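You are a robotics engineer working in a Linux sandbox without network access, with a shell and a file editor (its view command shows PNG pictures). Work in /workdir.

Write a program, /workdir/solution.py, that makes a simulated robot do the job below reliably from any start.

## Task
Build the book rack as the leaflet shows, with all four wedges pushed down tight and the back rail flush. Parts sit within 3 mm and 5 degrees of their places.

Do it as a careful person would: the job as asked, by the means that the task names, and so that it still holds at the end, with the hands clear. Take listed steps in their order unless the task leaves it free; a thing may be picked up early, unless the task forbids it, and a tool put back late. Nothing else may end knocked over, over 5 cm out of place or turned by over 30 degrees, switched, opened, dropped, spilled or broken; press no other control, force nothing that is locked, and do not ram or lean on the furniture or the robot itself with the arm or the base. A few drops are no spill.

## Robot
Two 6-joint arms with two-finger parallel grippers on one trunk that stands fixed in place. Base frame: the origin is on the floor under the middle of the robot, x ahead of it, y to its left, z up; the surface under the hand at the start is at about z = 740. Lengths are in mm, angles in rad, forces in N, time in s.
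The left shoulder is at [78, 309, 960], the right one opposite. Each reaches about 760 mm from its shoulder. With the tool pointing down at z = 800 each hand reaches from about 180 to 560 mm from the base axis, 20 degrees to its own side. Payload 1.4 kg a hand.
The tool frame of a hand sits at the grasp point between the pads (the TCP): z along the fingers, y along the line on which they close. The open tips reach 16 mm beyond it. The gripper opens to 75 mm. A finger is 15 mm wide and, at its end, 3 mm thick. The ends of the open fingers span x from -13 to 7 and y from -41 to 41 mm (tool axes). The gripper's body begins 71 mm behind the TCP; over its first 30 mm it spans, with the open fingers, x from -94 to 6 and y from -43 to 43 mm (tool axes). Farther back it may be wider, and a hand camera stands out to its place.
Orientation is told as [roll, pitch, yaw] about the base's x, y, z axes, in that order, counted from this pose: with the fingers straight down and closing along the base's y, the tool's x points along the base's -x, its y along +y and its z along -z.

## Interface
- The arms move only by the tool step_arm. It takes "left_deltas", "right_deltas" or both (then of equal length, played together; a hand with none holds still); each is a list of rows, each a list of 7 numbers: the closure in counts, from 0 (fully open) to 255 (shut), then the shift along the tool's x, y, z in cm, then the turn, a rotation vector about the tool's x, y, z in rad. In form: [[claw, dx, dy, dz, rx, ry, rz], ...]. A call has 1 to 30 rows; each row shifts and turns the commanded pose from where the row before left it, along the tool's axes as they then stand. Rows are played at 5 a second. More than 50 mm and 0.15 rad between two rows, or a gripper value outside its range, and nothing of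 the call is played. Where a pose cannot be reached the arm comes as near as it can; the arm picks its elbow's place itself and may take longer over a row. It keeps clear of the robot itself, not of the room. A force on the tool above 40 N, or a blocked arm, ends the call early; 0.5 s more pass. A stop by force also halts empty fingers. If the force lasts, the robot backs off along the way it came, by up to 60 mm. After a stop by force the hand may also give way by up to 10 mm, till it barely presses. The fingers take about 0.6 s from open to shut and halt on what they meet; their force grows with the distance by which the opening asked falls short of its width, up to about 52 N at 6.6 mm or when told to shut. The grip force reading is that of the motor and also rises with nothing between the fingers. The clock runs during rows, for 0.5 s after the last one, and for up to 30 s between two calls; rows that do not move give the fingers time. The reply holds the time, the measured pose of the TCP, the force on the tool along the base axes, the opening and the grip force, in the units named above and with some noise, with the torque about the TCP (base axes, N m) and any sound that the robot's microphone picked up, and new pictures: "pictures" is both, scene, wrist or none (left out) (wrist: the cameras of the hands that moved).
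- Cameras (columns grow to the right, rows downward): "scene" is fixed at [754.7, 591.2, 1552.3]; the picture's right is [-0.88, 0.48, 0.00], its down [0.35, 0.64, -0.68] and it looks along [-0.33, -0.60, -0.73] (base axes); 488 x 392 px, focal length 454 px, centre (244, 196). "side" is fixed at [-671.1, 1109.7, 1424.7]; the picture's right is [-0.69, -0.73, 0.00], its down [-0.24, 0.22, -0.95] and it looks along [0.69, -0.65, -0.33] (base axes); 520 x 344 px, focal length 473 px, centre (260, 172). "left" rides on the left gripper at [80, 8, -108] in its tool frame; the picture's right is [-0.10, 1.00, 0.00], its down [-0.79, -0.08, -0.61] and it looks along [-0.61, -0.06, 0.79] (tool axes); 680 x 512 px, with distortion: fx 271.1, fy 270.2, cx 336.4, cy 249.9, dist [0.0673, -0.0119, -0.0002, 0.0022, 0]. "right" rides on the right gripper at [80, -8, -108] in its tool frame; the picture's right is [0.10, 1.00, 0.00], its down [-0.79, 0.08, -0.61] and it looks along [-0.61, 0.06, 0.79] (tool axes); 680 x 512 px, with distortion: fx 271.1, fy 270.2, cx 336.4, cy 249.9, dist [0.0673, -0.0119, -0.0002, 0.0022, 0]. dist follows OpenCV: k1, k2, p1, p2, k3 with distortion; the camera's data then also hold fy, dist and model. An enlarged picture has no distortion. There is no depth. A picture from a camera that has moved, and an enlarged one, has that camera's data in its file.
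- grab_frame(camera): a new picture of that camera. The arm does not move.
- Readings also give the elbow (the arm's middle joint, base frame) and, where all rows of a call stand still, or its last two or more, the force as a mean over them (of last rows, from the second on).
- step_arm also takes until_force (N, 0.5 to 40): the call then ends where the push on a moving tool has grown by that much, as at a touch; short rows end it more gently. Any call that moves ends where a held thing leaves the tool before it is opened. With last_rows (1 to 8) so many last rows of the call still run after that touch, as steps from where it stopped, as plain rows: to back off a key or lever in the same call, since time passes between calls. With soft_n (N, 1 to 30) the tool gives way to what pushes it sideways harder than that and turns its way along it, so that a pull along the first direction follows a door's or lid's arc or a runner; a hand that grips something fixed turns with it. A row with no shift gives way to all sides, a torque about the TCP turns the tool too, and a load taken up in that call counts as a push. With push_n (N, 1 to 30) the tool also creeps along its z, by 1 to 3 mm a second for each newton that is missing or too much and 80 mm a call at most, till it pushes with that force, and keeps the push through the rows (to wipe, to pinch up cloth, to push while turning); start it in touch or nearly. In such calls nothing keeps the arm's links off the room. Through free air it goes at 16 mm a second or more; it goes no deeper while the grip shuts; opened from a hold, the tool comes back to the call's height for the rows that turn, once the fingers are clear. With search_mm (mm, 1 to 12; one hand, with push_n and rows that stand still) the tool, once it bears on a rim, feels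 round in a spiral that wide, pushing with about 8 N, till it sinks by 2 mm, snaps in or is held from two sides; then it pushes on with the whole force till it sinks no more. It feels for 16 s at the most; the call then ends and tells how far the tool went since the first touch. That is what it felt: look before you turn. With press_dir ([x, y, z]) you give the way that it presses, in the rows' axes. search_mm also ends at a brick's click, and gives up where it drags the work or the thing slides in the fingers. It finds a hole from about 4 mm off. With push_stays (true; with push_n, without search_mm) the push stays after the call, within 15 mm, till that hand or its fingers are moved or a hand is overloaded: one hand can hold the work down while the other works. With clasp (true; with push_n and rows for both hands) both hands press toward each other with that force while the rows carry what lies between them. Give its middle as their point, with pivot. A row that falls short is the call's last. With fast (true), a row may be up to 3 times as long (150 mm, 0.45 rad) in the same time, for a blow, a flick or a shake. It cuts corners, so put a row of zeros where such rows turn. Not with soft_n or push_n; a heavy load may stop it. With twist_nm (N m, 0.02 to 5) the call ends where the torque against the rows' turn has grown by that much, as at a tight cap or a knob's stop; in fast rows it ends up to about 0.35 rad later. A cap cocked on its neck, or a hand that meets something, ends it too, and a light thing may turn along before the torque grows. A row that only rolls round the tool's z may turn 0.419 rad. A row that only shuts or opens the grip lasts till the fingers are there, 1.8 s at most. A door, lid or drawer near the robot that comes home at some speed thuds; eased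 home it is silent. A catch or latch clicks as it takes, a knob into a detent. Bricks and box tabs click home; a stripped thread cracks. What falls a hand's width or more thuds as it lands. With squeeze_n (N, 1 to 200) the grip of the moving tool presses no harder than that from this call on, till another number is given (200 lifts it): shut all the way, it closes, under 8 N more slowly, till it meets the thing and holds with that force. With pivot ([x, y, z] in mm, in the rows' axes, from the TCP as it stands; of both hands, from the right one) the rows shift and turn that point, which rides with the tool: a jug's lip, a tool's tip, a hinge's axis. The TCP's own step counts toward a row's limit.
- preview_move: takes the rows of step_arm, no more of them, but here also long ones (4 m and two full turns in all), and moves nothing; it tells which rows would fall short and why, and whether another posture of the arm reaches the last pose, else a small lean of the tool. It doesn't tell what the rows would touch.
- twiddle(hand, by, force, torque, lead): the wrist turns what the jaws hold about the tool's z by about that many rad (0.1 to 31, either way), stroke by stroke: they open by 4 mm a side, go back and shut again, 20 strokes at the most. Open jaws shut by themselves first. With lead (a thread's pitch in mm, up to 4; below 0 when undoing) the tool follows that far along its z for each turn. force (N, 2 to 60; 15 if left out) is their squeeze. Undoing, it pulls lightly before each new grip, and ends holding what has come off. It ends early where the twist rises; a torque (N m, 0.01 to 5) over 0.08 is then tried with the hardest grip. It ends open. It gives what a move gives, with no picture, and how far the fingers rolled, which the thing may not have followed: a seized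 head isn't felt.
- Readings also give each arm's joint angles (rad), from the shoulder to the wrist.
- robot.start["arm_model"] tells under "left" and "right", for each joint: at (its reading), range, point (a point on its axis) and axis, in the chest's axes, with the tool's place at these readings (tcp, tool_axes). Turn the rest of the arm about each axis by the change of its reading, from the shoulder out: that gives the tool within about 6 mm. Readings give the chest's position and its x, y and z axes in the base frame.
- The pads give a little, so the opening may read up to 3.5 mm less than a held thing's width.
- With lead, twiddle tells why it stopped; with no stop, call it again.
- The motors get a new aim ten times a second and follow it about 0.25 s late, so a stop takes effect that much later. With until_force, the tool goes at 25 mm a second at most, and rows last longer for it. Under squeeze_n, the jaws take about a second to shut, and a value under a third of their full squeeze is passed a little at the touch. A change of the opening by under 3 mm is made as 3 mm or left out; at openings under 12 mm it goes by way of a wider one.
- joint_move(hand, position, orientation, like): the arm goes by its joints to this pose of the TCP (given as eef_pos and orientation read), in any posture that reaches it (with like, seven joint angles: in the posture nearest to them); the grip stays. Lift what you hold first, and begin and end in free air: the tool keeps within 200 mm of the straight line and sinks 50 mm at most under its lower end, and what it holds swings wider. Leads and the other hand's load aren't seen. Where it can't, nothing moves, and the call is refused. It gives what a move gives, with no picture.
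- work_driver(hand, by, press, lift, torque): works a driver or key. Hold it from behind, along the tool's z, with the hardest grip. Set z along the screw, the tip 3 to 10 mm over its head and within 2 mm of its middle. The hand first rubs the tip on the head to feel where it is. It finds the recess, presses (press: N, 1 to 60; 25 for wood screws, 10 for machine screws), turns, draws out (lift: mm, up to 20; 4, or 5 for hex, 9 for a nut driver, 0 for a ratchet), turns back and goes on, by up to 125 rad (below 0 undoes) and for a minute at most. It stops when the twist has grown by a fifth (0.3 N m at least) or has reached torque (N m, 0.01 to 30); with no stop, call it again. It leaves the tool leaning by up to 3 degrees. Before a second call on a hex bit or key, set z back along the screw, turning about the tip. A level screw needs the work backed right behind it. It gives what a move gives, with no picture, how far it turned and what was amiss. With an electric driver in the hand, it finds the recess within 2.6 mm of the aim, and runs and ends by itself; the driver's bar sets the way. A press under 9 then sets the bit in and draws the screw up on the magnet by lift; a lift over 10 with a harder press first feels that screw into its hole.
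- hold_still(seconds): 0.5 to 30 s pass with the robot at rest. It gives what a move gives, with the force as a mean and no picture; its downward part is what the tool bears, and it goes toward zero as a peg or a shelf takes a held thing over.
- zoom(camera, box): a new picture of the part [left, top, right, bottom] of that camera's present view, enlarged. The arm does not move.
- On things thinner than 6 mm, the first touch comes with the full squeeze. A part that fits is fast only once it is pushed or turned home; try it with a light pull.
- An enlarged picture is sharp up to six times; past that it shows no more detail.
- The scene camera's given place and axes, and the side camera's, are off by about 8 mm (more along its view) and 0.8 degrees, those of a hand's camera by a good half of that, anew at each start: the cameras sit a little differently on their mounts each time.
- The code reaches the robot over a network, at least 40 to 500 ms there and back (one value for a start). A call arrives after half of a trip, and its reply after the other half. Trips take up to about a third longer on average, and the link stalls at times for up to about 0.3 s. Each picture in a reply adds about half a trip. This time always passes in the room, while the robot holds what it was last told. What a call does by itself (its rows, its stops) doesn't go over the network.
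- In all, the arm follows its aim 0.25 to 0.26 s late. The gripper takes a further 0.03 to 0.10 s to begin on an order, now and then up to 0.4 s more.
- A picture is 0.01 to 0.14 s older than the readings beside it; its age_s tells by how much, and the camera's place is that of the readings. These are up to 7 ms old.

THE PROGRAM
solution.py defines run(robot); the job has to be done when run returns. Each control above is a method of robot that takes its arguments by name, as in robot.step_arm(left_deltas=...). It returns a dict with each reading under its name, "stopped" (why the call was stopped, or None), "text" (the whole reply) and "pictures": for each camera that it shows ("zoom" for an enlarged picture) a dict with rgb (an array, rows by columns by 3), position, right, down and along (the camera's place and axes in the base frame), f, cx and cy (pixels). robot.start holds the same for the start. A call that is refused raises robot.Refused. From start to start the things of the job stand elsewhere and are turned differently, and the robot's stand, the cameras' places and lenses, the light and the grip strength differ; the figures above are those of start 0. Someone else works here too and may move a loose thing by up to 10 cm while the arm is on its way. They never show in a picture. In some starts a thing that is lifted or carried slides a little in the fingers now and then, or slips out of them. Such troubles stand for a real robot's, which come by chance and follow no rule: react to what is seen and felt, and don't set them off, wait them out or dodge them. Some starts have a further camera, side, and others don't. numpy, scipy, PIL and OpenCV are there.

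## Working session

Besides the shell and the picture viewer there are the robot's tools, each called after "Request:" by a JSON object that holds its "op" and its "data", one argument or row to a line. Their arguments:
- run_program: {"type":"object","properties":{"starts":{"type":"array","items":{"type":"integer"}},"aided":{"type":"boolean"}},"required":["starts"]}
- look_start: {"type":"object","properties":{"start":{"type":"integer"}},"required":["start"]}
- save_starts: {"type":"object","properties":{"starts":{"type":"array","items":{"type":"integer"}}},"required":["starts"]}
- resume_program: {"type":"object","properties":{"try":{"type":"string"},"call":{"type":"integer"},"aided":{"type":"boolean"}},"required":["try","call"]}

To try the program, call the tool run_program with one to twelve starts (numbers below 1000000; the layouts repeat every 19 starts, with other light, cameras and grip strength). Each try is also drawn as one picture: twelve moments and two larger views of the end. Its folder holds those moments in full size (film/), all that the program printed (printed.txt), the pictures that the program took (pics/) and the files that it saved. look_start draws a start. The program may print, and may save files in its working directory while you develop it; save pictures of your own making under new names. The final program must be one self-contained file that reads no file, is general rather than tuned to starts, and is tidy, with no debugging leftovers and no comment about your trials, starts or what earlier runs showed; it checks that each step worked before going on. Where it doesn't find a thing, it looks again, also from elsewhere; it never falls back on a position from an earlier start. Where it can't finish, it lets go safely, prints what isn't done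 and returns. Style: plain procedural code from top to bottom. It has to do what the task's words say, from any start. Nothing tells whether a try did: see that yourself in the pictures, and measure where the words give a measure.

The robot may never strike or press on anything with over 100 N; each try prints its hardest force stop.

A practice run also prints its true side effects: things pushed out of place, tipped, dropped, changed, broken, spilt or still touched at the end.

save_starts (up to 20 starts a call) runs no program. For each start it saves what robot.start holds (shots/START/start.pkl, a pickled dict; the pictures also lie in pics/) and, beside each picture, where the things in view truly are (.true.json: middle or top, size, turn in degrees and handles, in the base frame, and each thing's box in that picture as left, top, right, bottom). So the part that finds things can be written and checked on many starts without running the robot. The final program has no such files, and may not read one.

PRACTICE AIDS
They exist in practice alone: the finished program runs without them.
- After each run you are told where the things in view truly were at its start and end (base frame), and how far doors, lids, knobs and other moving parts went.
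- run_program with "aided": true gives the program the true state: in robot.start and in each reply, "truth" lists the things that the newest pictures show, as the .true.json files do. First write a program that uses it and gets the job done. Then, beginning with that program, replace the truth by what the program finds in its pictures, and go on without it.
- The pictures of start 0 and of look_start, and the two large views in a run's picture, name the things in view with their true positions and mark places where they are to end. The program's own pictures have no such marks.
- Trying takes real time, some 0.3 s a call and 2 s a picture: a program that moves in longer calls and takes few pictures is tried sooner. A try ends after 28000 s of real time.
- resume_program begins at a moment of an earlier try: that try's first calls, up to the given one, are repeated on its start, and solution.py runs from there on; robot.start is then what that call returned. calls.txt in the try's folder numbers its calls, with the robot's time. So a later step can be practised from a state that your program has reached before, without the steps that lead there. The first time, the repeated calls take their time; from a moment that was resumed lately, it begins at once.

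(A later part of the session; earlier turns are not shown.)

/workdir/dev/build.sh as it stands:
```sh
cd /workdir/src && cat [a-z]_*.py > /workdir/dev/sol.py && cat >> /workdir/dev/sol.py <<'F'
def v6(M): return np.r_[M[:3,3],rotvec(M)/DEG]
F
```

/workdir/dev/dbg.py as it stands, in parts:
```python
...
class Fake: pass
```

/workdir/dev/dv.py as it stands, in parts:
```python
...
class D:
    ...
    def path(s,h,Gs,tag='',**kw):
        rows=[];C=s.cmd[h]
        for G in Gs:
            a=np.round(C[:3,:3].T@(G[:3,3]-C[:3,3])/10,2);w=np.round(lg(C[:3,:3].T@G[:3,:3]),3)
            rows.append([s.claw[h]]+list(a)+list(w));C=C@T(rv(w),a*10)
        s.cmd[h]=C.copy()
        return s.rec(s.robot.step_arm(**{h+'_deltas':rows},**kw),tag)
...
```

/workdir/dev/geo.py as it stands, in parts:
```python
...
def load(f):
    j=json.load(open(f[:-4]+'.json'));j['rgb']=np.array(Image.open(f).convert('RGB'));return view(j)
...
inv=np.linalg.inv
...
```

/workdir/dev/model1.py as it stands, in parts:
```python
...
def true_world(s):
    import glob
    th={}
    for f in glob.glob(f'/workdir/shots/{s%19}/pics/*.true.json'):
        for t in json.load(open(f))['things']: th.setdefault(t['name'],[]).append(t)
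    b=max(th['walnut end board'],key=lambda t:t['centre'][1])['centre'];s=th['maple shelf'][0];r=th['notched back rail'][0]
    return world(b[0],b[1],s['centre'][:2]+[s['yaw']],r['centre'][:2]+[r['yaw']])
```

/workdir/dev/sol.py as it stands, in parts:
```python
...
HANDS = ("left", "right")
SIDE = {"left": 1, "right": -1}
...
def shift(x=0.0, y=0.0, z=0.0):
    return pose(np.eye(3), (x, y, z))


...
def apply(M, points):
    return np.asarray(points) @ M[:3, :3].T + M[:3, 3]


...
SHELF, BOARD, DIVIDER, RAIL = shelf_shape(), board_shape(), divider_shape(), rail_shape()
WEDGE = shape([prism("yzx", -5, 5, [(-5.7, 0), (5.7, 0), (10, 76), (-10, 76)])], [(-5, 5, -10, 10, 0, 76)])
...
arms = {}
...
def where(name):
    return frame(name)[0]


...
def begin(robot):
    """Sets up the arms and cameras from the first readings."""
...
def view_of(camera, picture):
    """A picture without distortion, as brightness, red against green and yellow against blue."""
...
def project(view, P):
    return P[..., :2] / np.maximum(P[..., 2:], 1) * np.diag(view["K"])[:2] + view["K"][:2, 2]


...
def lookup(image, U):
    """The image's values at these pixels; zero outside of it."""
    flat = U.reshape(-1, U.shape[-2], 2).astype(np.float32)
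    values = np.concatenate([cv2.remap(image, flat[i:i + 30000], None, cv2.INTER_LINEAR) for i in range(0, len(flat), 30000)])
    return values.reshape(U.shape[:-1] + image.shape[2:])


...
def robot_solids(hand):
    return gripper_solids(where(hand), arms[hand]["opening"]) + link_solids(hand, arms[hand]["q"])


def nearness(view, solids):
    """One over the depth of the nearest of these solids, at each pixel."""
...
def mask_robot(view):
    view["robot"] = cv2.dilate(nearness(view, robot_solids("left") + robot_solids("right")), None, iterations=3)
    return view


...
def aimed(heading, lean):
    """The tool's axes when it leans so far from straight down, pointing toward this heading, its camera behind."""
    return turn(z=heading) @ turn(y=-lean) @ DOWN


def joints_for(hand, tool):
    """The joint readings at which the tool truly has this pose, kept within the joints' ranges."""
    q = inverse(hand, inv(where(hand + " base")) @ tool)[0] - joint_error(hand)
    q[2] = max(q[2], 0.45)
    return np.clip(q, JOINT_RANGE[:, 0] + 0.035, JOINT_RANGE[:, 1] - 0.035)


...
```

```bash
cd /workdir; cat src/g_hands.py src/h_steps.py dev/hook.py dev/dbg.py
```

```text
# ---------------------------------------------------------------- taking and letting go

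IN_HAND = spread(2.5, 0.2, 2.5, 0.7, 3, 0.7)


def reverse(name):
    """Counts a part that looks the same from both ends as turned round."""
    at, A = things[name]["at"], adjoint(turn(z=180))
    things[name]["pose"] = things[name]["pose"] @ turn(z=180)
    session["cov"][at, :] = A @ session["cov"][at, :]
    session["cov"][:, at] = session["cov"][:, at] @ A.T


def relocate(name, hand):
    """Finds a loose part anew round its last place: in the hand's picture, else in the fixed cameras'."""
    solid, before = things[name]["shape"], where(name)
    x, y = before[:2, 3]
    for camera in [hand] + [c for c in session["lenses"] if c not in HANDS]:
        view = photograph(camera)
        things[name]["shape"] = None
        match_all(view)
        if find(view, name, solid, turned([pose(before[:3, :3], (0, 0, 0))], 90, 2), ((x - 130, x + 130), (y - 130, y + 130))):
            return
    raise Trouble("the %s was not found" % name)


def choose_grip(name, grips, opening, hands=HANDS, later=()):
    """The hand and the grip that reach a part most easily, both where it is and at its later poses."""
    options, here = [], where(name)
    for hand in hands:
        for grip, cost in grips:
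            worst = max(strain(hand, M @ grip) for M in (here, *later))
            if worst < 1:
                options.append((worst + cost, hand, grip))
    boxes = {hand: obstacles(hand, [name]) for hand in hands}
    ranked = []
    for cost, hand, grip in sorted(options, key=lambda option: option[0])[:25]:
        room = min(clearance(hand, joints_for(hand, shift(z=z) @ here @ grip), opening, boxes[hand]) for z in (0, 30))
        if room > 3:
            ranked.append((cost + max(0, 14 - room) / 10, hand, grip))
    if not ranked:
        raise Trouble("no hand can reach the " + name)
    session["dev"]("grip", name, *min(ranked, key=lambda option: option[0])[:2])  # DEV
    return min(ranked, key=lambda option: option[0])[1:]


def take(name, grips, width, hands=HANDS, later=()):
    """Grips a part where it stands, looking at it from close by first. Gives the hand."""
    for _ in range(5):
        hand, grip = choose_grip(name, grips, width + 24, hands, later)
        before = where(name)
        set_claw(hand, width + 24)
        travel(hand, shift(z=45) @ before @ grip)
        if things[name]["parent"] is None:
            relocate(name, hand)
        elif (look(hand)[name] or 0) < GOOD_FIT:
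            raise Trouble("the %s is not in its place" % name)
        distance, angle = apart(where(name), before)
        if distance > 12 or angle > 6:
            continue
        settle(hand, shift(z=24) @ where(name) @ grip, within=1.5)
        if (look(hand)[name] or 0) < GOOD_FIT:
            continue
        glide(hand, shift(z=14) @ where(name) @ grip, where(name) @ grip, speed=4)
        session["dev"]("grasp error", v6(inv(where(name) @ grip) @ where(hand)))  # DEV
        set_claw(hand, 0)
        session["dev"]("closed", arms[hand]["opening"], v6(inv(where(name) @ grip) @ where(hand)))  # DEV
        if width - 5 < arms[hand]["opening"] < width + 2:
            relax(hand)
            seize(hand, name, grip)
            return hand
        set_claw(hand, width + 24)
        glide(hand, shift(z=45) @ where(hand))
    raise Trouble("the %s could not be gripped" % name)


def seize(hand, name, grip):
    """Notes a part as held. The pads have turned it square to them and drawn it to their middle."""
    off = twist_of(inv(grip) @ inv(where(name)) @ where(hand))
    grip = grip @ expo(off * (1, 0, 1, 0, 1, 0))
    A = adjoint(grip)
    believe(name, A @ spread(1, 0.3, 1, 0.7, 1, 0.7) @ A.T, parent=hand, pose=inv(grip), play=A @ IN_HAND @ A.T)
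    arms[hand]["holds"] = name


def grip_for(hand, M):
    """The tool pose that puts the held part at this pose."""
    return M @ inv(things[arms[hand]["holds"]]["pose"])


def release(hand, parent, place, cov, play):
    """Opens the hand and lifts it away. The part is then taken to be at this place on its parent."""
    name = arms[hand]["holds"]
    relax(hand)
    set_claw(hand, arms[hand]["opening"] + 18)
    arms[hand]["holds"] = None
    believe(name, cov, parent=parent, pose=place, play=play)
    glide(hand, shift(z=40) @ where(hand))


def flat_at(M):
    """The pose on the table under this one."""
    return shift(M[0, 3], M[1, 3], TABLE) @ turn(z=yaw_of(M))


# ---------------------------------------------------------------- the steps of the leaflet

def rail_grips(places, rolls=(0,)):
    return [(shift(0, y, 21) @ turn(y=roll) @ aimed(heading, lean), abs(y) / 300 + abs(roll) / 20 + abs(lean - 25) / 100)
            for y in places for heading in (90, -90) for lean in (10, 25, 40) for roll in rolls]


def clear_rail():
    """Stands the rail to the right of the stands, out of the way."""
    spots = [where("stands") @ shift(-100, -735, 0) @ turn(z=yaw) for yaw in (90, -90)]
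    grips = rail_grips((0, 40, -40, 80, -80), (0, 12, -12, 24, -24))
    hand = take("rail", grips, 12, ["right"])
    glide(hand, shift(z=30) @ where(hand))
    look(hand)
    spot = min(spots, key=lambda M: strain(hand, grip_for(hand, M)))
    travel(hand, grip_for(hand, shift(z=25) @ spot))
    look(hand)
    settle(hand, grip_for(hand, shift(z=14) @ spot), within=2)
    glide(hand, grip_for(hand, shift(z=-3) @ spot), speed=3)
    release(hand, None, flat_at(where("rail")), spread(3, 3, 0.2, 0.1, 0.1, 2), ON_TABLE)
    relocate("rail", hand)
    park(hand)


def shelf_way(goal):
    """Poses along which the shelf slides to the goal, as clear of the stands as can be."""
    start = where("shelf")
    boxes = [(things[n]["shape"]["boxes"], where(n)) for n in parts() if n != "shelf"]
    square = pose(goal[:3, :3], start[:3, 3])
    ways = []
    for along in (0.5, 0.75, 1):
        for back in (along, 0.25, 0):
            bend = blend(start, square, along)
            bend[:2, 3] += (goal - start)[:2, 3] * (back, along)
            way = [blend(a, b, share) for a, b in ((start, bend), (bend, goal)) for share in np.arange(1, 7) / 6]
            ways.append((min(20, *[gap(apply(M, SHELF["dots"]), boxes) + 3 * (i < 2) for i, M in enumerate(way)]), -len(ways), way))
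    return max(ways, key=lambda option: option[:2])[2]


def place_shelf():
    """Step 1: slides the shelf by a tenon to where both hands can work on it."""
    grips = [(shift(x, 140 * end, 41) @ turn(y=roll) @ aimed(heading * end, lean), abs(roll) / 12 + abs(lean - 25) / 100 + (heading > 0) / 4)
             for x in (-32, 32) for end in (1, -1) for heading in (-90, 90) for lean in (10, 25, 40) for roll in (0, 12, -12, 24, -24)]
    goal = where("stands") @ shift(-152, -370, 0)
    for _ in range(5):
        if apart(goal, where("shelf"))[1] > 90:
            reverse("shelf")
        distance, angle = apart(goal, where("shelf"))
        session["dev"]("shelf off", distance, angle)  # DEV
        if distance < 12 and angle < 4:
            return
        hand = take("shelf", grips, 28, later=shelf_way(goal)[5::6])
        glide(hand, *[grip_for(hand, M) for M in shelf_way(goal)], speed=10)
        session["dev"]("dragged", v6(inv(goal) @ where("shelf")))  # DEV
        release(hand, None, flat_at(where("shelf")), spread(3, 3, 0.2, 0.1, 0.1, 2), ON_TABLE)
        relocate("shelf", hand)
        park(hand)
    raise Trouble("the shelf is not where it can be worked on")


"""dev harness: logs, overlays, checkpoints"""
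import sys,pickle,time,os,traceback,copy
import sol,dbg,numpy as np,cv2
from sol import *
from dbg import v6,lg
class Rec:
    def __init__(s,robot,n=0): s.robot=robot;s.start=robot.start;s.n=n;s.t=0;s.pics=0;s.last=robot.start;s.log=[]
    def __getattr__(s,k):
        f=getattr(s.robot,k)
        if k=='Refused' or not callable(f): return f
        def g(**kw):
            r=f(**kw);s.n+=1;s.t=r.get('t',s.t);s.pics+=len(r.get('pictures',{}))
            if 't' in r:
                s.last=r;s.log.append((s.n,k,kw,{a:b for a,b in r.items() if a not in('pictures','text')},{h:dict(c=arms[h]['command'],aim=arms[h]['aim']) for h in arms}))
            if r.get('stopped'): dev('STOPPED',k,r['stopped'])
            for a,b in r.items():
                if 'sound' in a.lower() or 'hear' in a.lower() or 'micro' in a.lower(): dev('SOUND',a,b)
            if 'truth' in r: s.truth=r['truth']
            return r
        return g
R=None;T0=time.time()
def dev(*a):
    with open('dev.txt','a') as f: print('%d %.0f'%(R.n,R.t),*[round(x,2) if isinstance(x,float) else (np.array(x) if isinstance(x,tuple) else x) for x in a],file=f)
def state(): return copy.deepcopy((things,arms,{k:v for k,v in session.items() if k not in('robot','view','dev')}))
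def restore(st):
    st=copy.deepcopy(st)
    things.clear();things.update(st[0]);arms.clear();arms.update(st[1]);session.update(st[2])
    for n,t in things.items():
        if t['shape'] is not None: t['shape']=SH(n)
def SH(n): return sol.KIT[n][0] if n in sol.KIT else {'shelf':sol.SHELF,'rail':sol.RAIL,'stands':sol.STANDS}[n]
def slim():
    st=({n:dict(t,shape=None if t['shape'] is None else 1) for n,t in things.items()},arms,{k:v for k,v in session.items() if k not in('robot','view','dev')})
    return copy.deepcopy(st)
def checkpoint(tag=''):
    os.makedirs('ck',exist_ok=True);pickle.dump(slim(),open('ck/%04d.pkl'%R.n,'wb'));dev('CHECKPOINT',tag,'real %.0f'%(time.time()-T0))
def install(robot,ck=None):
    global R
    R=Rec(robot,int(os.path.basename(ck)[:4]) if ck else 0);session['dev']=dev;os.makedirs('ov',exist_ok=True)
    ph,ma,fi=sol.photograph,sol.match_all,sol.find
    def save(v):
        cv2.imwrite('ov/%04d.jpg'%R.n,dbg.overlay(v)[...,::-1],[1,88]);dev('see',v['camera'],lg(v));v['log']=[]
    def keep(v): pickle.dump((slim(),v['camera'],v['K'],cv2.imencode('.png',v['rgb'])[1]),open('ov/%04d.pkl'%R.n,'wb'))
    def match_all(v,*a,**k): keep(v);r=ma(v,*a,**k);save(v);return r
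    def find(v,*a,**k): keep(v);r=fi(v,*a,**k);save(v);return r
    sol.match_all,sol.find=match_all,find
    if ck:
        restore(pickle.load(open(ck,'rb')));session['robot']=R
    return R
def finish():
    pickle.dump(R.log,open('log.pkl','wb'));print('calls',R.n,'pics',R.pics,'t',R.t,'real %.0f'%(time.time()-T0))
import sol,numpy as np,cv2
from sol import *
from PIL import Image
np.set_printoptions(precision=2,suppress=True,linewidth=200)
def overlay(v,scale=1,gamma=.75):
    im=cv2.resize((255*(v['rgb']/255)**gamma).astype(np.uint8),None,fx=scale,fy=scale,interpolation=cv2.INTER_CUBIC)
    near=np.maximum(v['robot'],cv2.erode(nearness(v,[(things[n]['shape'],where(n)) for n in parts()]),None))
    for n in parts():
        M=relative(n,v['camera'])[0];m=visible_marks(v,things[n]['shape'],M,near)
        for u in (project(v,apply(M,m['point']))+.5)*scale-.5: cv2.circle(im,tuple(np.round(u*16).astype(int)),14,(255,0,255),-1,cv2.LINE_AA,4)
    return im
def sheet(ims,cols,f='/workdir/pics/m.png'):
    w=max(i.shape[1] for i in ims);h=max(i.shape[0] for i in ims)
    W=np.zeros((h*((len(ims)+cols-1)//cols),w*cols,3),np.uint8)
    for s,i in enumerate(ims): W[(s//cols)*h:,(s%cols)*w:][:i.shape[0],:i.shape[1]]=i
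    Image.fromarray(W).save(f)
def v6(M): return np.r_[M[:3,3],rotvec(M)/DEG]
def lg(v): return ' '.join('%s:%d/%.0f/%.2f/%d/%d'%(l[0].replace(' ',''),*l[1:]) for l in v['log'])
class Fake: pass
```

```bash
cd /workdir; sh dev/build.sh; cat dev/mont.py; cat dev/model1.py
```

```text
import sys
from PIL import Image
cols=int(sys.argv[1]);fs=sys.argv[2:]
ims=[Image.open(f).convert('RGB') for f in fs]
w=max(i.size[0] for i in ims);h=max(i.size[1] for i in ims)
W=Image.new('RGB',(w*cols,h*((len(ims)+cols-1)//cols)))
for s,i in enumerate(ims): W.paste(i,((s%cols)*w,(s//cols)*h))
W.save('/workdir/pics/m.png')
from geo import *
G0=dict(sh=110,t0=18,t1=46,tc=1.5,h0=122.7,h1=139.2,hw=5.4,sw=6.4,sl=25.5,pt=14,r0=43.3,r1=55.3,rl=110,st=39,
 bf=84,bx1=-52,bz1=97,bx2=27.5,n0=42,n1=56,nz=105.7,m0=17,m1=47,mz0=23.2,mz1=40,
 df=56,dx1=-45,dz1=69,dx2=27.3,dn0=42,dn1=56,dnz=77,dt=25,dtz=11,
 q0=109,q1=126,qm=6.8,qz=14.5,
 wb=5.7,wa=10,
 ax=80,ay=28,az=17.3,cy0=-98,kx=20,ky0=-175,ky1=25,kz=27)
def models(g):
    class o:pass
    for k,v in g.items(): setattr(o,k,v)
    end=[(60,o.sh),(o.t1,o.sh),(o.t1,155-o.tc),(o.t1-o.tc,155),(o.t0+o.tc,155),(o.t0,155-o.tc),(o.t0,o.sh)]
    end=end+[(-x,y) for x,y in end[::-1]]
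    out=end+[(-x,-y) for x,y in end]
    c=(o.t0+o.t1)/2
    holes=[hole(sx*c-o.hw,sx*c+o.hw,*sorted((sy*o.h0,sy*o.h1))) for sx in(-1,1) for sy in(-1,1)]+[hole(-o.sl,o.sl,-o.sw,o.sw)]
    shelf=solid(prism([out]+holes,(0,1,2),o.st-o.pt,o.st),prism([rect(o.r0,o.r1,-o.rl,o.rl)],(0,1,2),0,o.st-o.pt),prism([rect(-o.r1,-o.r0,-o.rl,o.rl)],(0,1,2),0,o.st-o.pt))
    board=solid(prism([[(-66,0),(66,0),(66,120),(o.n1,120),(o.n1,o.nz),(o.n0,o.nz),(o.n0,120),(o.bx2,120),(o.bx1,o.bz1),(-66,o.bf)],hole(o.m0,o.m1,o.mz0,o.mz1),hole(-o.m1,-o.m0,o.mz0,o.mz1)],(0,2,1),-7.5,7.5))
    div=solid(prism([[(-60,o.dtz),(-o.dt,o.dtz),(-o.dt,0),(o.dt,0),(o.dt,o.dtz),(60,o.dtz),(60,91),(o.dn1,91),(o.dn1,o.dnz),(o.dn0,o.dnz),(o.dn0,91),(o.dx2,91),(o.dx1,o.dz1),(-60,o.df)]],(0,2,1),-6,6))
    def n(a,b): return [(a,0),(a,o.qz),(b,o.qz),(b,0)]
    rail=solid(prism([[(-139,0)]+n(-o.q1,-o.q0)+n(-o.qm,o.qm)+n(o.q0,o.q1)+[(139,0),(139,28),(-139,28)]],(1,2,0),-6,6))
    wedge=solid(prism([[(-o.wb,0),(o.wb,0),(o.wa,76),(-o.wa,76)]],(1,2,0),-5,5))
    sa=solid(prism([rect(-o.ax,o.ax,-o.ay,o.ay)],(0,1,2),0,o.az))
    sc=solid(prism([rect(-o.ax,o.ax,o.cy0,o.ay)],(0,1,2),0,o.az))
    sk=solid(prism([rect(-o.kx,o.kx,o.ky0,o.ky1)],(0,1,2),0,o.kz))
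    return dict(shelf=shelf,board=board,div=div,rail=rail,wedge=wedge,sa=sa,sc=sc,sk=sk)
def P(x,y,z,a=0): return T(rv([0,0,np.radians(a)]),[x,y,z])
def world(xb,yl,shelf,rail):
    W=[('shelf',P(shelf[0],shelf[1],740,shelf[2]-90)),('rail',P(rail[0],rail[1],740,rail[2]-90)),('board',P(xb,yl,746)),('board',P(xb,yl-570,746)),('div',P(xb,yl-640,747.5)),
     ('sa',P(xb,yl,740)),('sc',P(xb,yl-570,740)),('sk',P(xb-175,yl+5,740))]
    return W+[('wedge',P(xb-175,yl+5-50*i,744)) for i in range(4)]
def true_world(s):
    import glob
    th={}
    for f in glob.glob(f'/workdir/shots/{s%19}/pics/*.true.json'):
        for t in json.load(open(f))['things']: th.setdefault(t['name'],[]).append(t)
    b=max(th['walnut end board'],key=lambda t:t['centre'][1])['centre'];s=th['maple shelf'][0];r=th['notched back rail'][0]
    return world(b[0],b[1],s['centre'][:2]+[s['yaw']],r['centre'][:2]+[r['yaw']])
```

Request:
{"op": "run_program", "data": {
  "starts": [16,3]
}}

```text
start 16: the program ran to its end; ended at 88 s after 34 calls; force stops 0; side effects: none; picture: runs/012_start16/film.png
truly, at the start (base frame, mm): maple shelf middle [544.0, -61.0, 759.0], turned 108.0 degrees; walnut end board middle [515.0, 255.0, 806.0], turned -90.0 degrees; walnut end board middle [515.0, -315.0, 806.0], turned -90.0 degrees; cherry wedge middle [340.0, 260.0, 782.0], turned -90.0 degrees; cherry wedge middle [340.0, 210.0, 782.0], turned -90.0 degrees; cherry wedge middle [340.0, 160.0, 782.0], turned -90.0 degrees; cherry wedge middle [340.0, 110.0, 782.0], turned -90.0 degrees; cherry divider middle [515.0, -385.0, 793.0], turned -90.0 degrees; notched back rail middle [315.0, -62.0, 754.0], turned -74.0 degrees; cherry cap middle [370.0, 490.0, 749.0], turned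 -90.0 degrees; cherry cap middle [425.0, 490.0, 749.0], turned -90.0 degrees; cherry cap middle [480.0, 490.0, 749.0], turned -90.0 degrees
truly, at the end (base frame, mm): maple shelf middle [544.0, -61.0, 759.0], turned 108.0 degrees; walnut end board middle [515.0, 255.0, 806.0], turned -90.0 degrees; walnut end board middle [515.0, -315.0, 806.0], turned -90.0 degrees; cherry wedge middle [340.0, 260.0, 782.0], turned -90.0 degrees; cherry wedge middle [340.0, 210.0, 782.0], turned -90.0 degrees; cherry wedge middle [340.0, 160.0, 782.0], turned -90.0 degrees; cherry wedge middle [340.0, 110.0, 782.0], turned -90.0 degrees; cherry divider middle [515.0, -385.0, 793.0], turned -90.0 degrees; notched back rail middle [315.0, -62.0, 754.0], turned -74.0 degrees; cherry cap middle [370.0, 490.0, 749.0], turned -90.0 degrees; cherry cap middle [425.0, 490.0, 749.0], turned -90.0 degrees; notched strip middle [370.0, 600.0, 748.0], turned -90.0 degrees; cherry cap middle [480.0, 490.0, 749.0], turned -90.0 degrees; notched strip middle [425.0, 600.0, 748.0], turned -90.0 degrees; grooved post middle [370.0, 730.0, 826.0], turned 180.0 degrees; notched strip middle [480.0, 600.0, 748.0], turned -90.0 degrees
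the rail could not be gripped
calls 34 pics 14 t 87.7 real 94

start 3: the program ran to its end; ended at 8 s after 3 calls; force stops 0; side effects: none; picture: runs/012_start3/film.png
truly, at the start (base frame, mm): maple shelf middle [521.0, 83.0, 759.0], turned 96.0 degrees; walnut end board middle [565.0, 405.0, 806.0], turned -90.0 degrees; walnut end board middle [565.0, -165.0, 806.0], turned -90.0 degrees; cherry wedge middle [390.0, 410.0, 782.0], turned -90.0 degrees; cherry wedge middle [390.0, 360.0, 782.0], turned -90.0 degrees; cherry wedge middle [390.0, 310.0, 782.0], turned -90.0 degrees; cherry wedge middle [390.0, 260.0, 782.0], turned -90.0 degrees; cherry divider middle [565.0, -235.0, 793.0], turned -90.0 degrees; notched back rail middle [378.0, -49.0, 754.0], turned 73.0 degrees
truly, at the end (base frame, mm): maple shelf middle [521.0, 83.0, 759.0], turned 96.0 degrees; walnut end board middle [565.0, 405.0, 806.0], turned -90.0 degrees; walnut end board middle [565.0, -165.0, 806.0], turned -90.0 degrees; cherry wedge middle [390.0, 410.0, 782.0], turned -90.0 degrees; cherry wedge middle [390.0, 360.0, 782.0], turned -90.0 degrees; cherry wedge middle [390.0, 310.0, 782.0], turned -90.0 degrees; cherry wedge middle [390.0, 260.0, 782.0], turned -90.0 degrees; cherry divider middle [565.0, -235.0, 793.0], turned -90.0 degrees; notched back rail middle [378.0, -49.0, 754.0], turned 73.0 degrees; cherry cap middle [420.0, 640.0, 749.0], turned -90.0 degrees; cherry cap middle [475.0, 640.0, 749.0], turned -90.0 degrees; cherry cap middle [530.0, 640.0, 749.0], turned -90.0 degrees; notched strip middle [420.0, 750.0, 748.0], turned -90.0 degrees
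the kit was not found
calls 3 pics 1 t 8.1 real 10
```

```bash
cd /workdir; cat runs/012_start16/dev.txt; echo; cat runs/012_start3/dev.txt; ls runs/012_start3/ov runs/012_start16/ov
```

```text
3 9 see scene camera shelf:159/2/0.65/0/2
3 9 see scene camera stands:310/4/0.88/0/4
3 9 see scene camera rail:60/1/0.95/0/0
3 9 view left [392.8   34.62 993.71] 0
5 18 see left camera shelf:286/37/0.86/0/2 rail:112/5/0.96/8/1 rightboard:25/1/0.80/2/1 stands:64/1/0.98/0/9
5 18 view left [334.47 224.43 913.53] 0
7 24 see left camera shelf:124/5/0.85/2/1 stands:207/1/1.00/0/12 leftboard:46/2/0.74/6/4 rail:117/10/0.89/1/0 rightboard:69/1/0.83/2/1 wedge3:44/3/0.68/2/1 divider:15/1/0.67/1/1 wedge2:41/2/0.73/2/1 wedge1:39/2/0.71/3/2 wedge4:33/4/0.91/2/2
7 24 view left [486.91  57.6  914.24] 0
9 30 see left camera shelf:269/9/0.91/0/2 rail:176/4/1.00/1/0 rightboard:61/1/0.70/8/2 stands:27/0/1.00/0/0
10 37 view right [ 377.58 -133.87  993.36] 0
12 41 see right camera shelf:268/32/0.95/0/1 stands:173/1/0.91/0/4 rightboard:119/4/0.82/18/5 leftboard:54/1/0.87/9/4 wedge1:26/1/0.81/17/3 wedge2:23/1/0.83/21/4 wedge3:20/1/0.75/11/2 wedge4:20/1/0.80/6/1 rail:84/7/0.99/30/0
12 41 view right [ 334.83 -319.73  913.91] 0
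14 46 see right camera shelf:184/3/0.93/4/4 stands:154/1/0.98/0/13 rightboard:74/2/0.89/12/2 rail:124/5/0.98/7/2 leftboard:86/1/0.71/49/12 divider:70/2/0.87/8/4
14 46 view right [ 464.83 -175.73  913.85] 0
16 50 see right camera shelf:371/8/0.94/1/3 rail:130/7/0.94/15/0 stands:74/0/0.95/0/1 leftboard:31/1/0.74/51/9 wedge1:23/1/0.91/5/3 wedge2:17/1/0.88/7/2 wedge3:16/1/0.69/5/1 wedge4:13/1/0.54/4/1
17 55 CHECKPOINT survey real 55
17 55 grip rail 0.0 right
20 63 see right camera leftboard:104/4/0.79/4/5 stands:76/1/0.96/0/16 shelf:78/8/0.69/5/1
20 63 see right camera rail:114/8/0.61/0/0
20 63 grip rail 0.0 right
23 68 see right camera stands:150/5/0.92/0/9 leftboard:54/2/0.91/86/14 wedge1:53/2/0.87/12/2 wedge2:34/2/0.71/4/1 wedge3:22/1/0.45/18/2 wedge4:11/1/1.00/2/2
23 68 see right camera 
24 68 see scene camera shelf:163/2/0.66/4/0 stands:141/0/0.88/0/1 rightboard:58/1/0.84/10/2 leftboard:39/2/0.77/19/12 divider:28/1/0.93/0/0 wedge1:10/1/0.80/3/0 wedge2:10/1/0.80/1/0
24 68 see scene camera rail:52/1/0.98/0/0
24 68 grip rail 0.0 right
27 75 see right camera leftboard:108/3/0.78/35/15 stands:76/1/1.00/0/1 shelf:79/7/0.68/3/0
27 75 see right camera rail:174/11/0.67/0/1
27 75 grip rail 0.0 right
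30 81 see right camera stands:112/3/0.98/0/2 leftboard:80/1/0.88/13/4 wedge1:32/2/0.94/3/1
30 81 see right camera rail:191/10/0.54/0/0
31 81 see scene camera shelf:161/2/0.67/2/0 stands:141/0/0.88/0/0 rightboard:59/1/0.86/2/0 leftboard:41/1/0.83/36/9 divider:28/1/0.89/0/0 wedge1:10/1/0.70/2/0 wedge2:10/1/0.80/0/0
31 81 see scene camera rail:53/1/0.94/0/0
31 81 grip rail 0.0 right
34 88 see right camera leftboard:107/3/0.79/13/8 stands:75/1/0.99/0/1 shelf:79/7/0.66/5/0
34 88 see right camera rail:131/9/0.63/0/0

3 8 see scene camera shelf:56/1/0.20/0/4 shelf:68/1/0.32/0/2 shelf:74/1/0.27/0/1 shelf:67/1/0.15/0/0
3 8 see scene camera 
runs/012_start16/ov:
0003.jpg
0003.pkl
0005.jpg
0005.pkl
0007.jpg
0007.pkl
0009.jpg
0009.pkl
0012.jpg
0012.pkl
0014.jpg
0014.pkl
0016.jpg
0016.pkl
0020.jpg
0020.pkl
0023.jpg
0023.pkl
0024.jpg
0024.pkl
0027.jpg
0027.pkl
0030.jpg
0030.pkl
0031.jpg
0031.pkl
0034.jpg
0034.pkl

runs/012_start3/ov:
0003.jpg
0003.pkl
```

```bash
cd /workdir; python3 dev/mont.py 2 runs/012_start16/ov/0020.jpg runs/012_start16/ov/0023.jpg runs/012_start16/ov/0027.jpg runs/012_start3/ov/0003.jpg
```

```text
(no output)
```

View /workdir/pics/m.png

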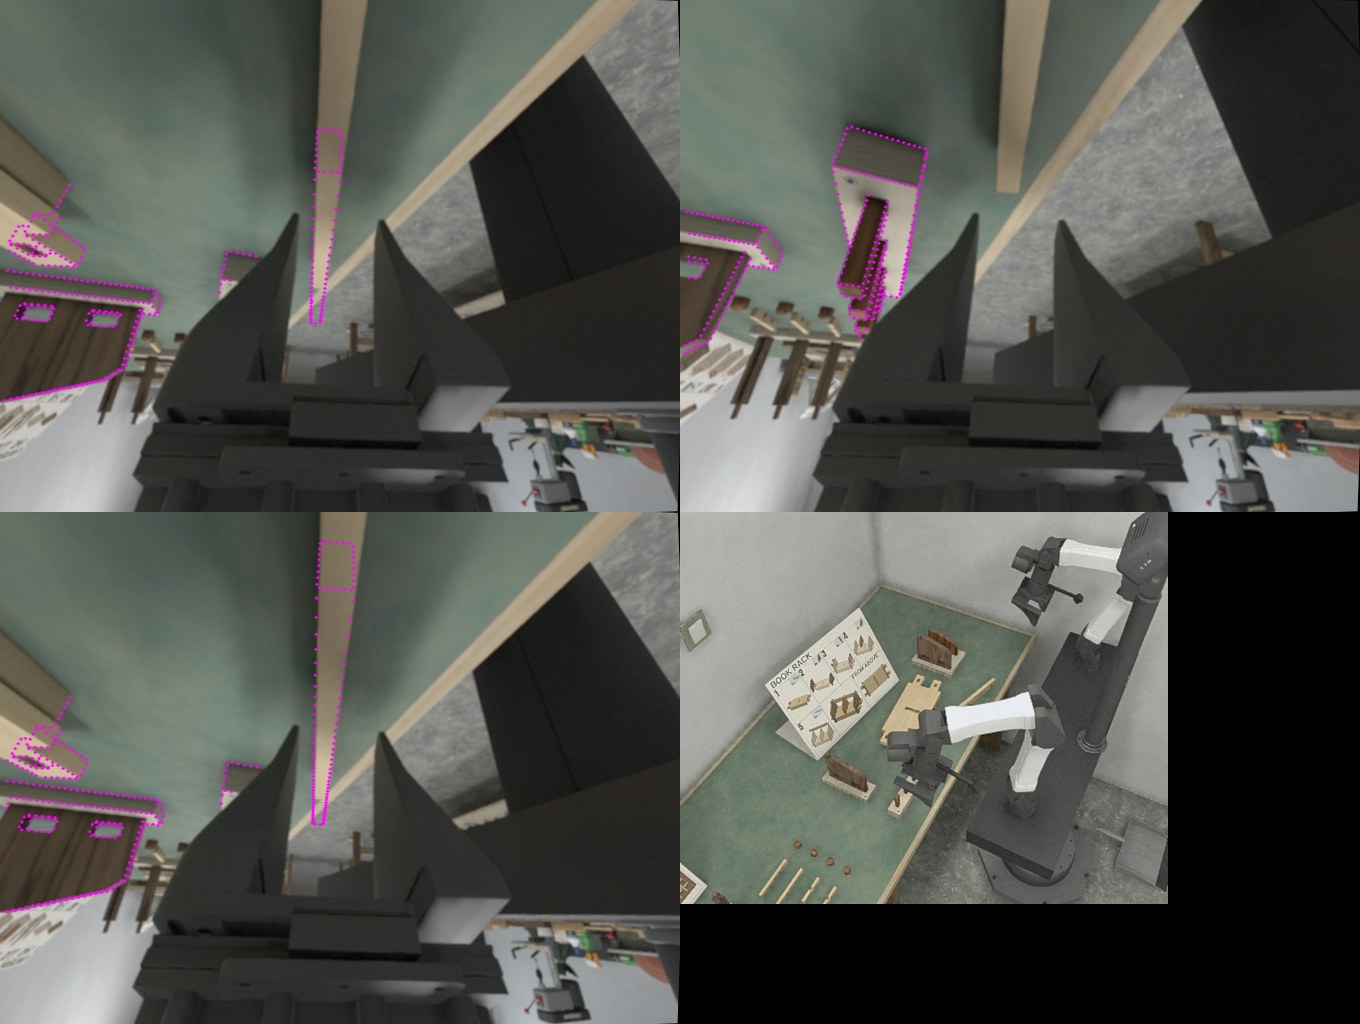

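```bash
cd /workdir; cat > dev/t7.py <<'E'
import sys,pickle;sys.path.insert(0,'/workdir/dev')
import sol,dbg
from sol import *
from model1 import true_world
for park in [(250,440,1000),(200,540,1000),(170,560,1000),(130,570,1000)]:
  out=[]
  for s in range(19):
    R=dbg.Fake();R.start=pickle.load(open(f'shots/{s}/start.pkl','rb'));begin(R)
    head=np.degrees(np.arctan2(park[1]-300,park[0]-60))
    arms['left']['q']=joints_for('left',shift(*park)@aimed(head*0.6,8));arms['right']['q']=joints_for('right',shift(250,-295,1000)@aimed(0,8))
    v=mask_robot(view_of('scene',R.start['pictures']['scene']))
    hid=0
    for n,M in true_world(s):
        sh={'shelf':SHELF,'rail':RAIL,'board':BOARD,'div':DIVIDER,'wedge':WEDGE}.get(n)
        if sh is None: continue
        U=project(v,apply(inv(where('scene camera'))@M,sh['dots']))
        hid=max(hid,(lookup(v['robot'],U[None])>0).mean())
    out.append(round(float(hid),1))
  print(park,out)
print([np.round(pickle.load(open(f'shots/{s}/start.pkl','rb'))['pictures']['scene']['position']) for s in (0,3,7,4)])
E
python3 dev/t7.py; python3 dev/mont.py 2 shots/7/pics/*scene.png shots/3/pics/*scene.png start0/pics/000_side.png
```

```text
(250, 440, 1000) [0.0, 1.0, 1.0, 1.0, 0.0, 1.0, 0.0, 0.0, 0.0, 0.0, 1.0, 0.0, 1.0, 1.0, 0.0, 0.0, 0.0, 0.0, 1.0]
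(200, 540, 1000) [0.0, 1.0, 1.0, 1.0, 0.0, 1.0, 0.0, 0.0, 0.0, 0.0, 1.0, 0.0, 0.9, 1.0, 0.0, 0.0, 0.0, 0.0, 1.0]
(170, 560, 1000) [0.0, 1.0, 1.0, 1.0, 0.0, 0.1, 0.0, 0.0, 0.0, 0.0, 0.0, 0.0, 0.0, 0.9, 0.0, 0.0, 0.0, 0.0, 1.0]
(130, 570, 1000) [0.0, 0.2, 0.1, 0.1, 0.0, 0.0, 0.0, 0.0, 0.0, 0.0, 0.0, 0.0, 0.0, 0.0, 0.0, 0.0, 0.0, 0.0, 0.6]
[array([ 755.,  591., 1552.]), array([ -48., 1053., 2156.]), array([ 732., -283., 1580.]), array([ 468.,  516., 1547.])]
```

```bash
cd /workdir; cat > dev/t7.py <<'E'
import sys,pickle;sys.path.insert(0,'/workdir/dev')
import sol,dbg
from sol import *
from model1 import true_world
parks={'left':[(250,440,1000),(170,560,1000),(100,580,1000),(30,570,1000),(250,300,1000),(280,300,1100)],'right':[(250,-295,1000),(250,-350,1000),(230,-400,1000),(280,-300,1100)]}
for s in range(19):
    R=dbg.Fake();R.start=pickle.load(open(f'shots/{s}/start.pkl','rb'));begin(R)
    v=view_of('scene',R.start['pictures']['scene'])
    line=[]
    for h in HANDS:
      out=[]
      for park in parks[h]:
        head=np.degrees(np.arctan2(park[1]-300*SIDE[h],park[0]-60))
        arms[h]['q']=joints_for(h,shift(*park)@aimed(head*0.6,8))
        m=nearness(v,robot_solids(h))
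        hid=0
        for n,M in true_world(s):
            sh={'shelf':SHELF,'rail':RAIL,'board':BOARD,'div':DIVIDER,'wedge':WEDGE}.get(n)
            if sh is None: continue
            U=project(v,apply(inv(where('scene camera'))@M,sh['dots']))
            hid=max(hid,(lookup(m,U[None])>0).mean())
        out.append(round(float(hid),1))
      line.append(out)
    print(s,np.round(R.start['pictures']['scene']['position']),[np.round(R.start['pictures'][c]['position']) for c in R.start['pictures'] if c=='side'],*line)
E
python3 dev/t7.py
```

```text
0 [ 755.  591. 1552.] [array([-671., 1110., 1425.])] [0.0, 0.0, 0.0, 0.0, 0.0, 0.0] [0.0, 0.0, 0.0, 0.0]
1 [  39. 1356. 1809.] [array([-130.,  695., 1110.])] [1.0, 1.0, 0.0, 0.0, 0.6, 0.7] [0.0, 0.0, 0.0, 0.0]
2 [-174.  818. 2176.] [array([ 122., 1069., 1317.])] [1.0, 0.9, 0.0, 0.0, 1.0, 0.9] [0.0, 0.0, 0.0, 0.0]
3 [ -48. 1053. 2156.] [array([ 219.,  890., 1109.])] [1.0, 1.0, 0.0, 0.0, 1.0, 1.0] [0.0, 0.0, 0.0, 0.0]
4 [ 468.  516. 1547.] [array([ -24.,  637., 1183.])] [0.0, 0.0, 0.0, 0.0, 0.0, 0.0] [0.0, 0.0, 0.0, 0.0]
5 [ -57.  873. 2195.] [array([-282., 1408., 1216.])] [1.0, 0.0, 0.0, 0.0, 1.0, 0.6] [0.0, 0.0, 0.0, 0.0]
6 [ 442.  773. 1484.] [array([  11., 1204., 1161.])] [0.0, 0.0, 0.0, 0.0, 0.0, 0.0] [0.0, 0.0, 0.0, 0.0]
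7 [ 732. -283. 1580.] [array([  41.,  862., 1224.])] [0.0, 0.0, 0.0, 0.0, 0.0, 0.0] [0.0, 0.0, 0.0, 0.0]
8 [ 806.  582. 1557.] [array([ 257., 1230., 1267.])] [0.0, 0.0, 0.0, 0.0, 0.0, 0.0] [0.0, 0.0, 0.0, 0.0]
9 [ 372.  770. 1531.] [array([ 477., 1305., 1265.])] [0.0, 0.0, 0.0, 0.0, 0.0, 0.6] [0.0, 0.0, 0.0, 0.0]
10 [ 230.  633. 1443.] [array([-198., 1001., 1108.])] [1.0, 0.0, 0.0, 0.0, 1.0, 1.0] [0.0, 0.0, 0.0, 0.0]
11 [ 628.  942. 1665.] [array([  52.,  802., 1113.])] [0.0, 0.0, 0.0, 0.0, 0.0, 0.0] [0.0, 0.0, 0.0, 0.0]
12 [ -77.  816. 2214.] [array([ 130.,  709., 1233.])] [1.0, 0.0, 0.0, 0.0, 1.0, 0.7] [0.0, 0.0, 0.0, 0.0]
13 [-135.  749. 2254.] [array([ 209., 1160., 1127.])] [1.0, 0.7, 0.0, 0.0, 1.0, 0.8] [0.0, 0.0, 0.0, 0.0]
14 [ 657.  581. 1486.] [array([-959., 1357., 1718.])] [0.0, 0.0, 0.0, 0.0, 0.0, 0.0] [0.0, 0.0, 0.0, 0.0]
15 [ 658.  958. 1627.] [array([ -35., 1131., 1202.])] [0.0, 0.0, 0.0, 0.0, 0.0, 0.0] [0.0, 0.0, 0.0, 0.0]
16 [ 716.  407. 1600.] [array([-186.,  981., 1205.])] [0.0, 0.0, 0.0, 0.0, 0.0, 0.0] [0.0, 0.0, 0.0, 0.0]
17 [ 779.  534. 1528.] [array([  14.,  726., 1060.])] [0.0, 0.0, 0.0, 0.0, 0.0, 0.0] [0.0, 0.0, 0.0, 0.0]
18 [  26.  743. 1893.] [array([-120.,  719., 1199.])] [1.0, 1.0, 0.0, 0.0, 1.0, 1.0] [0.0, 0.0, 0.0, 0.0]
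```

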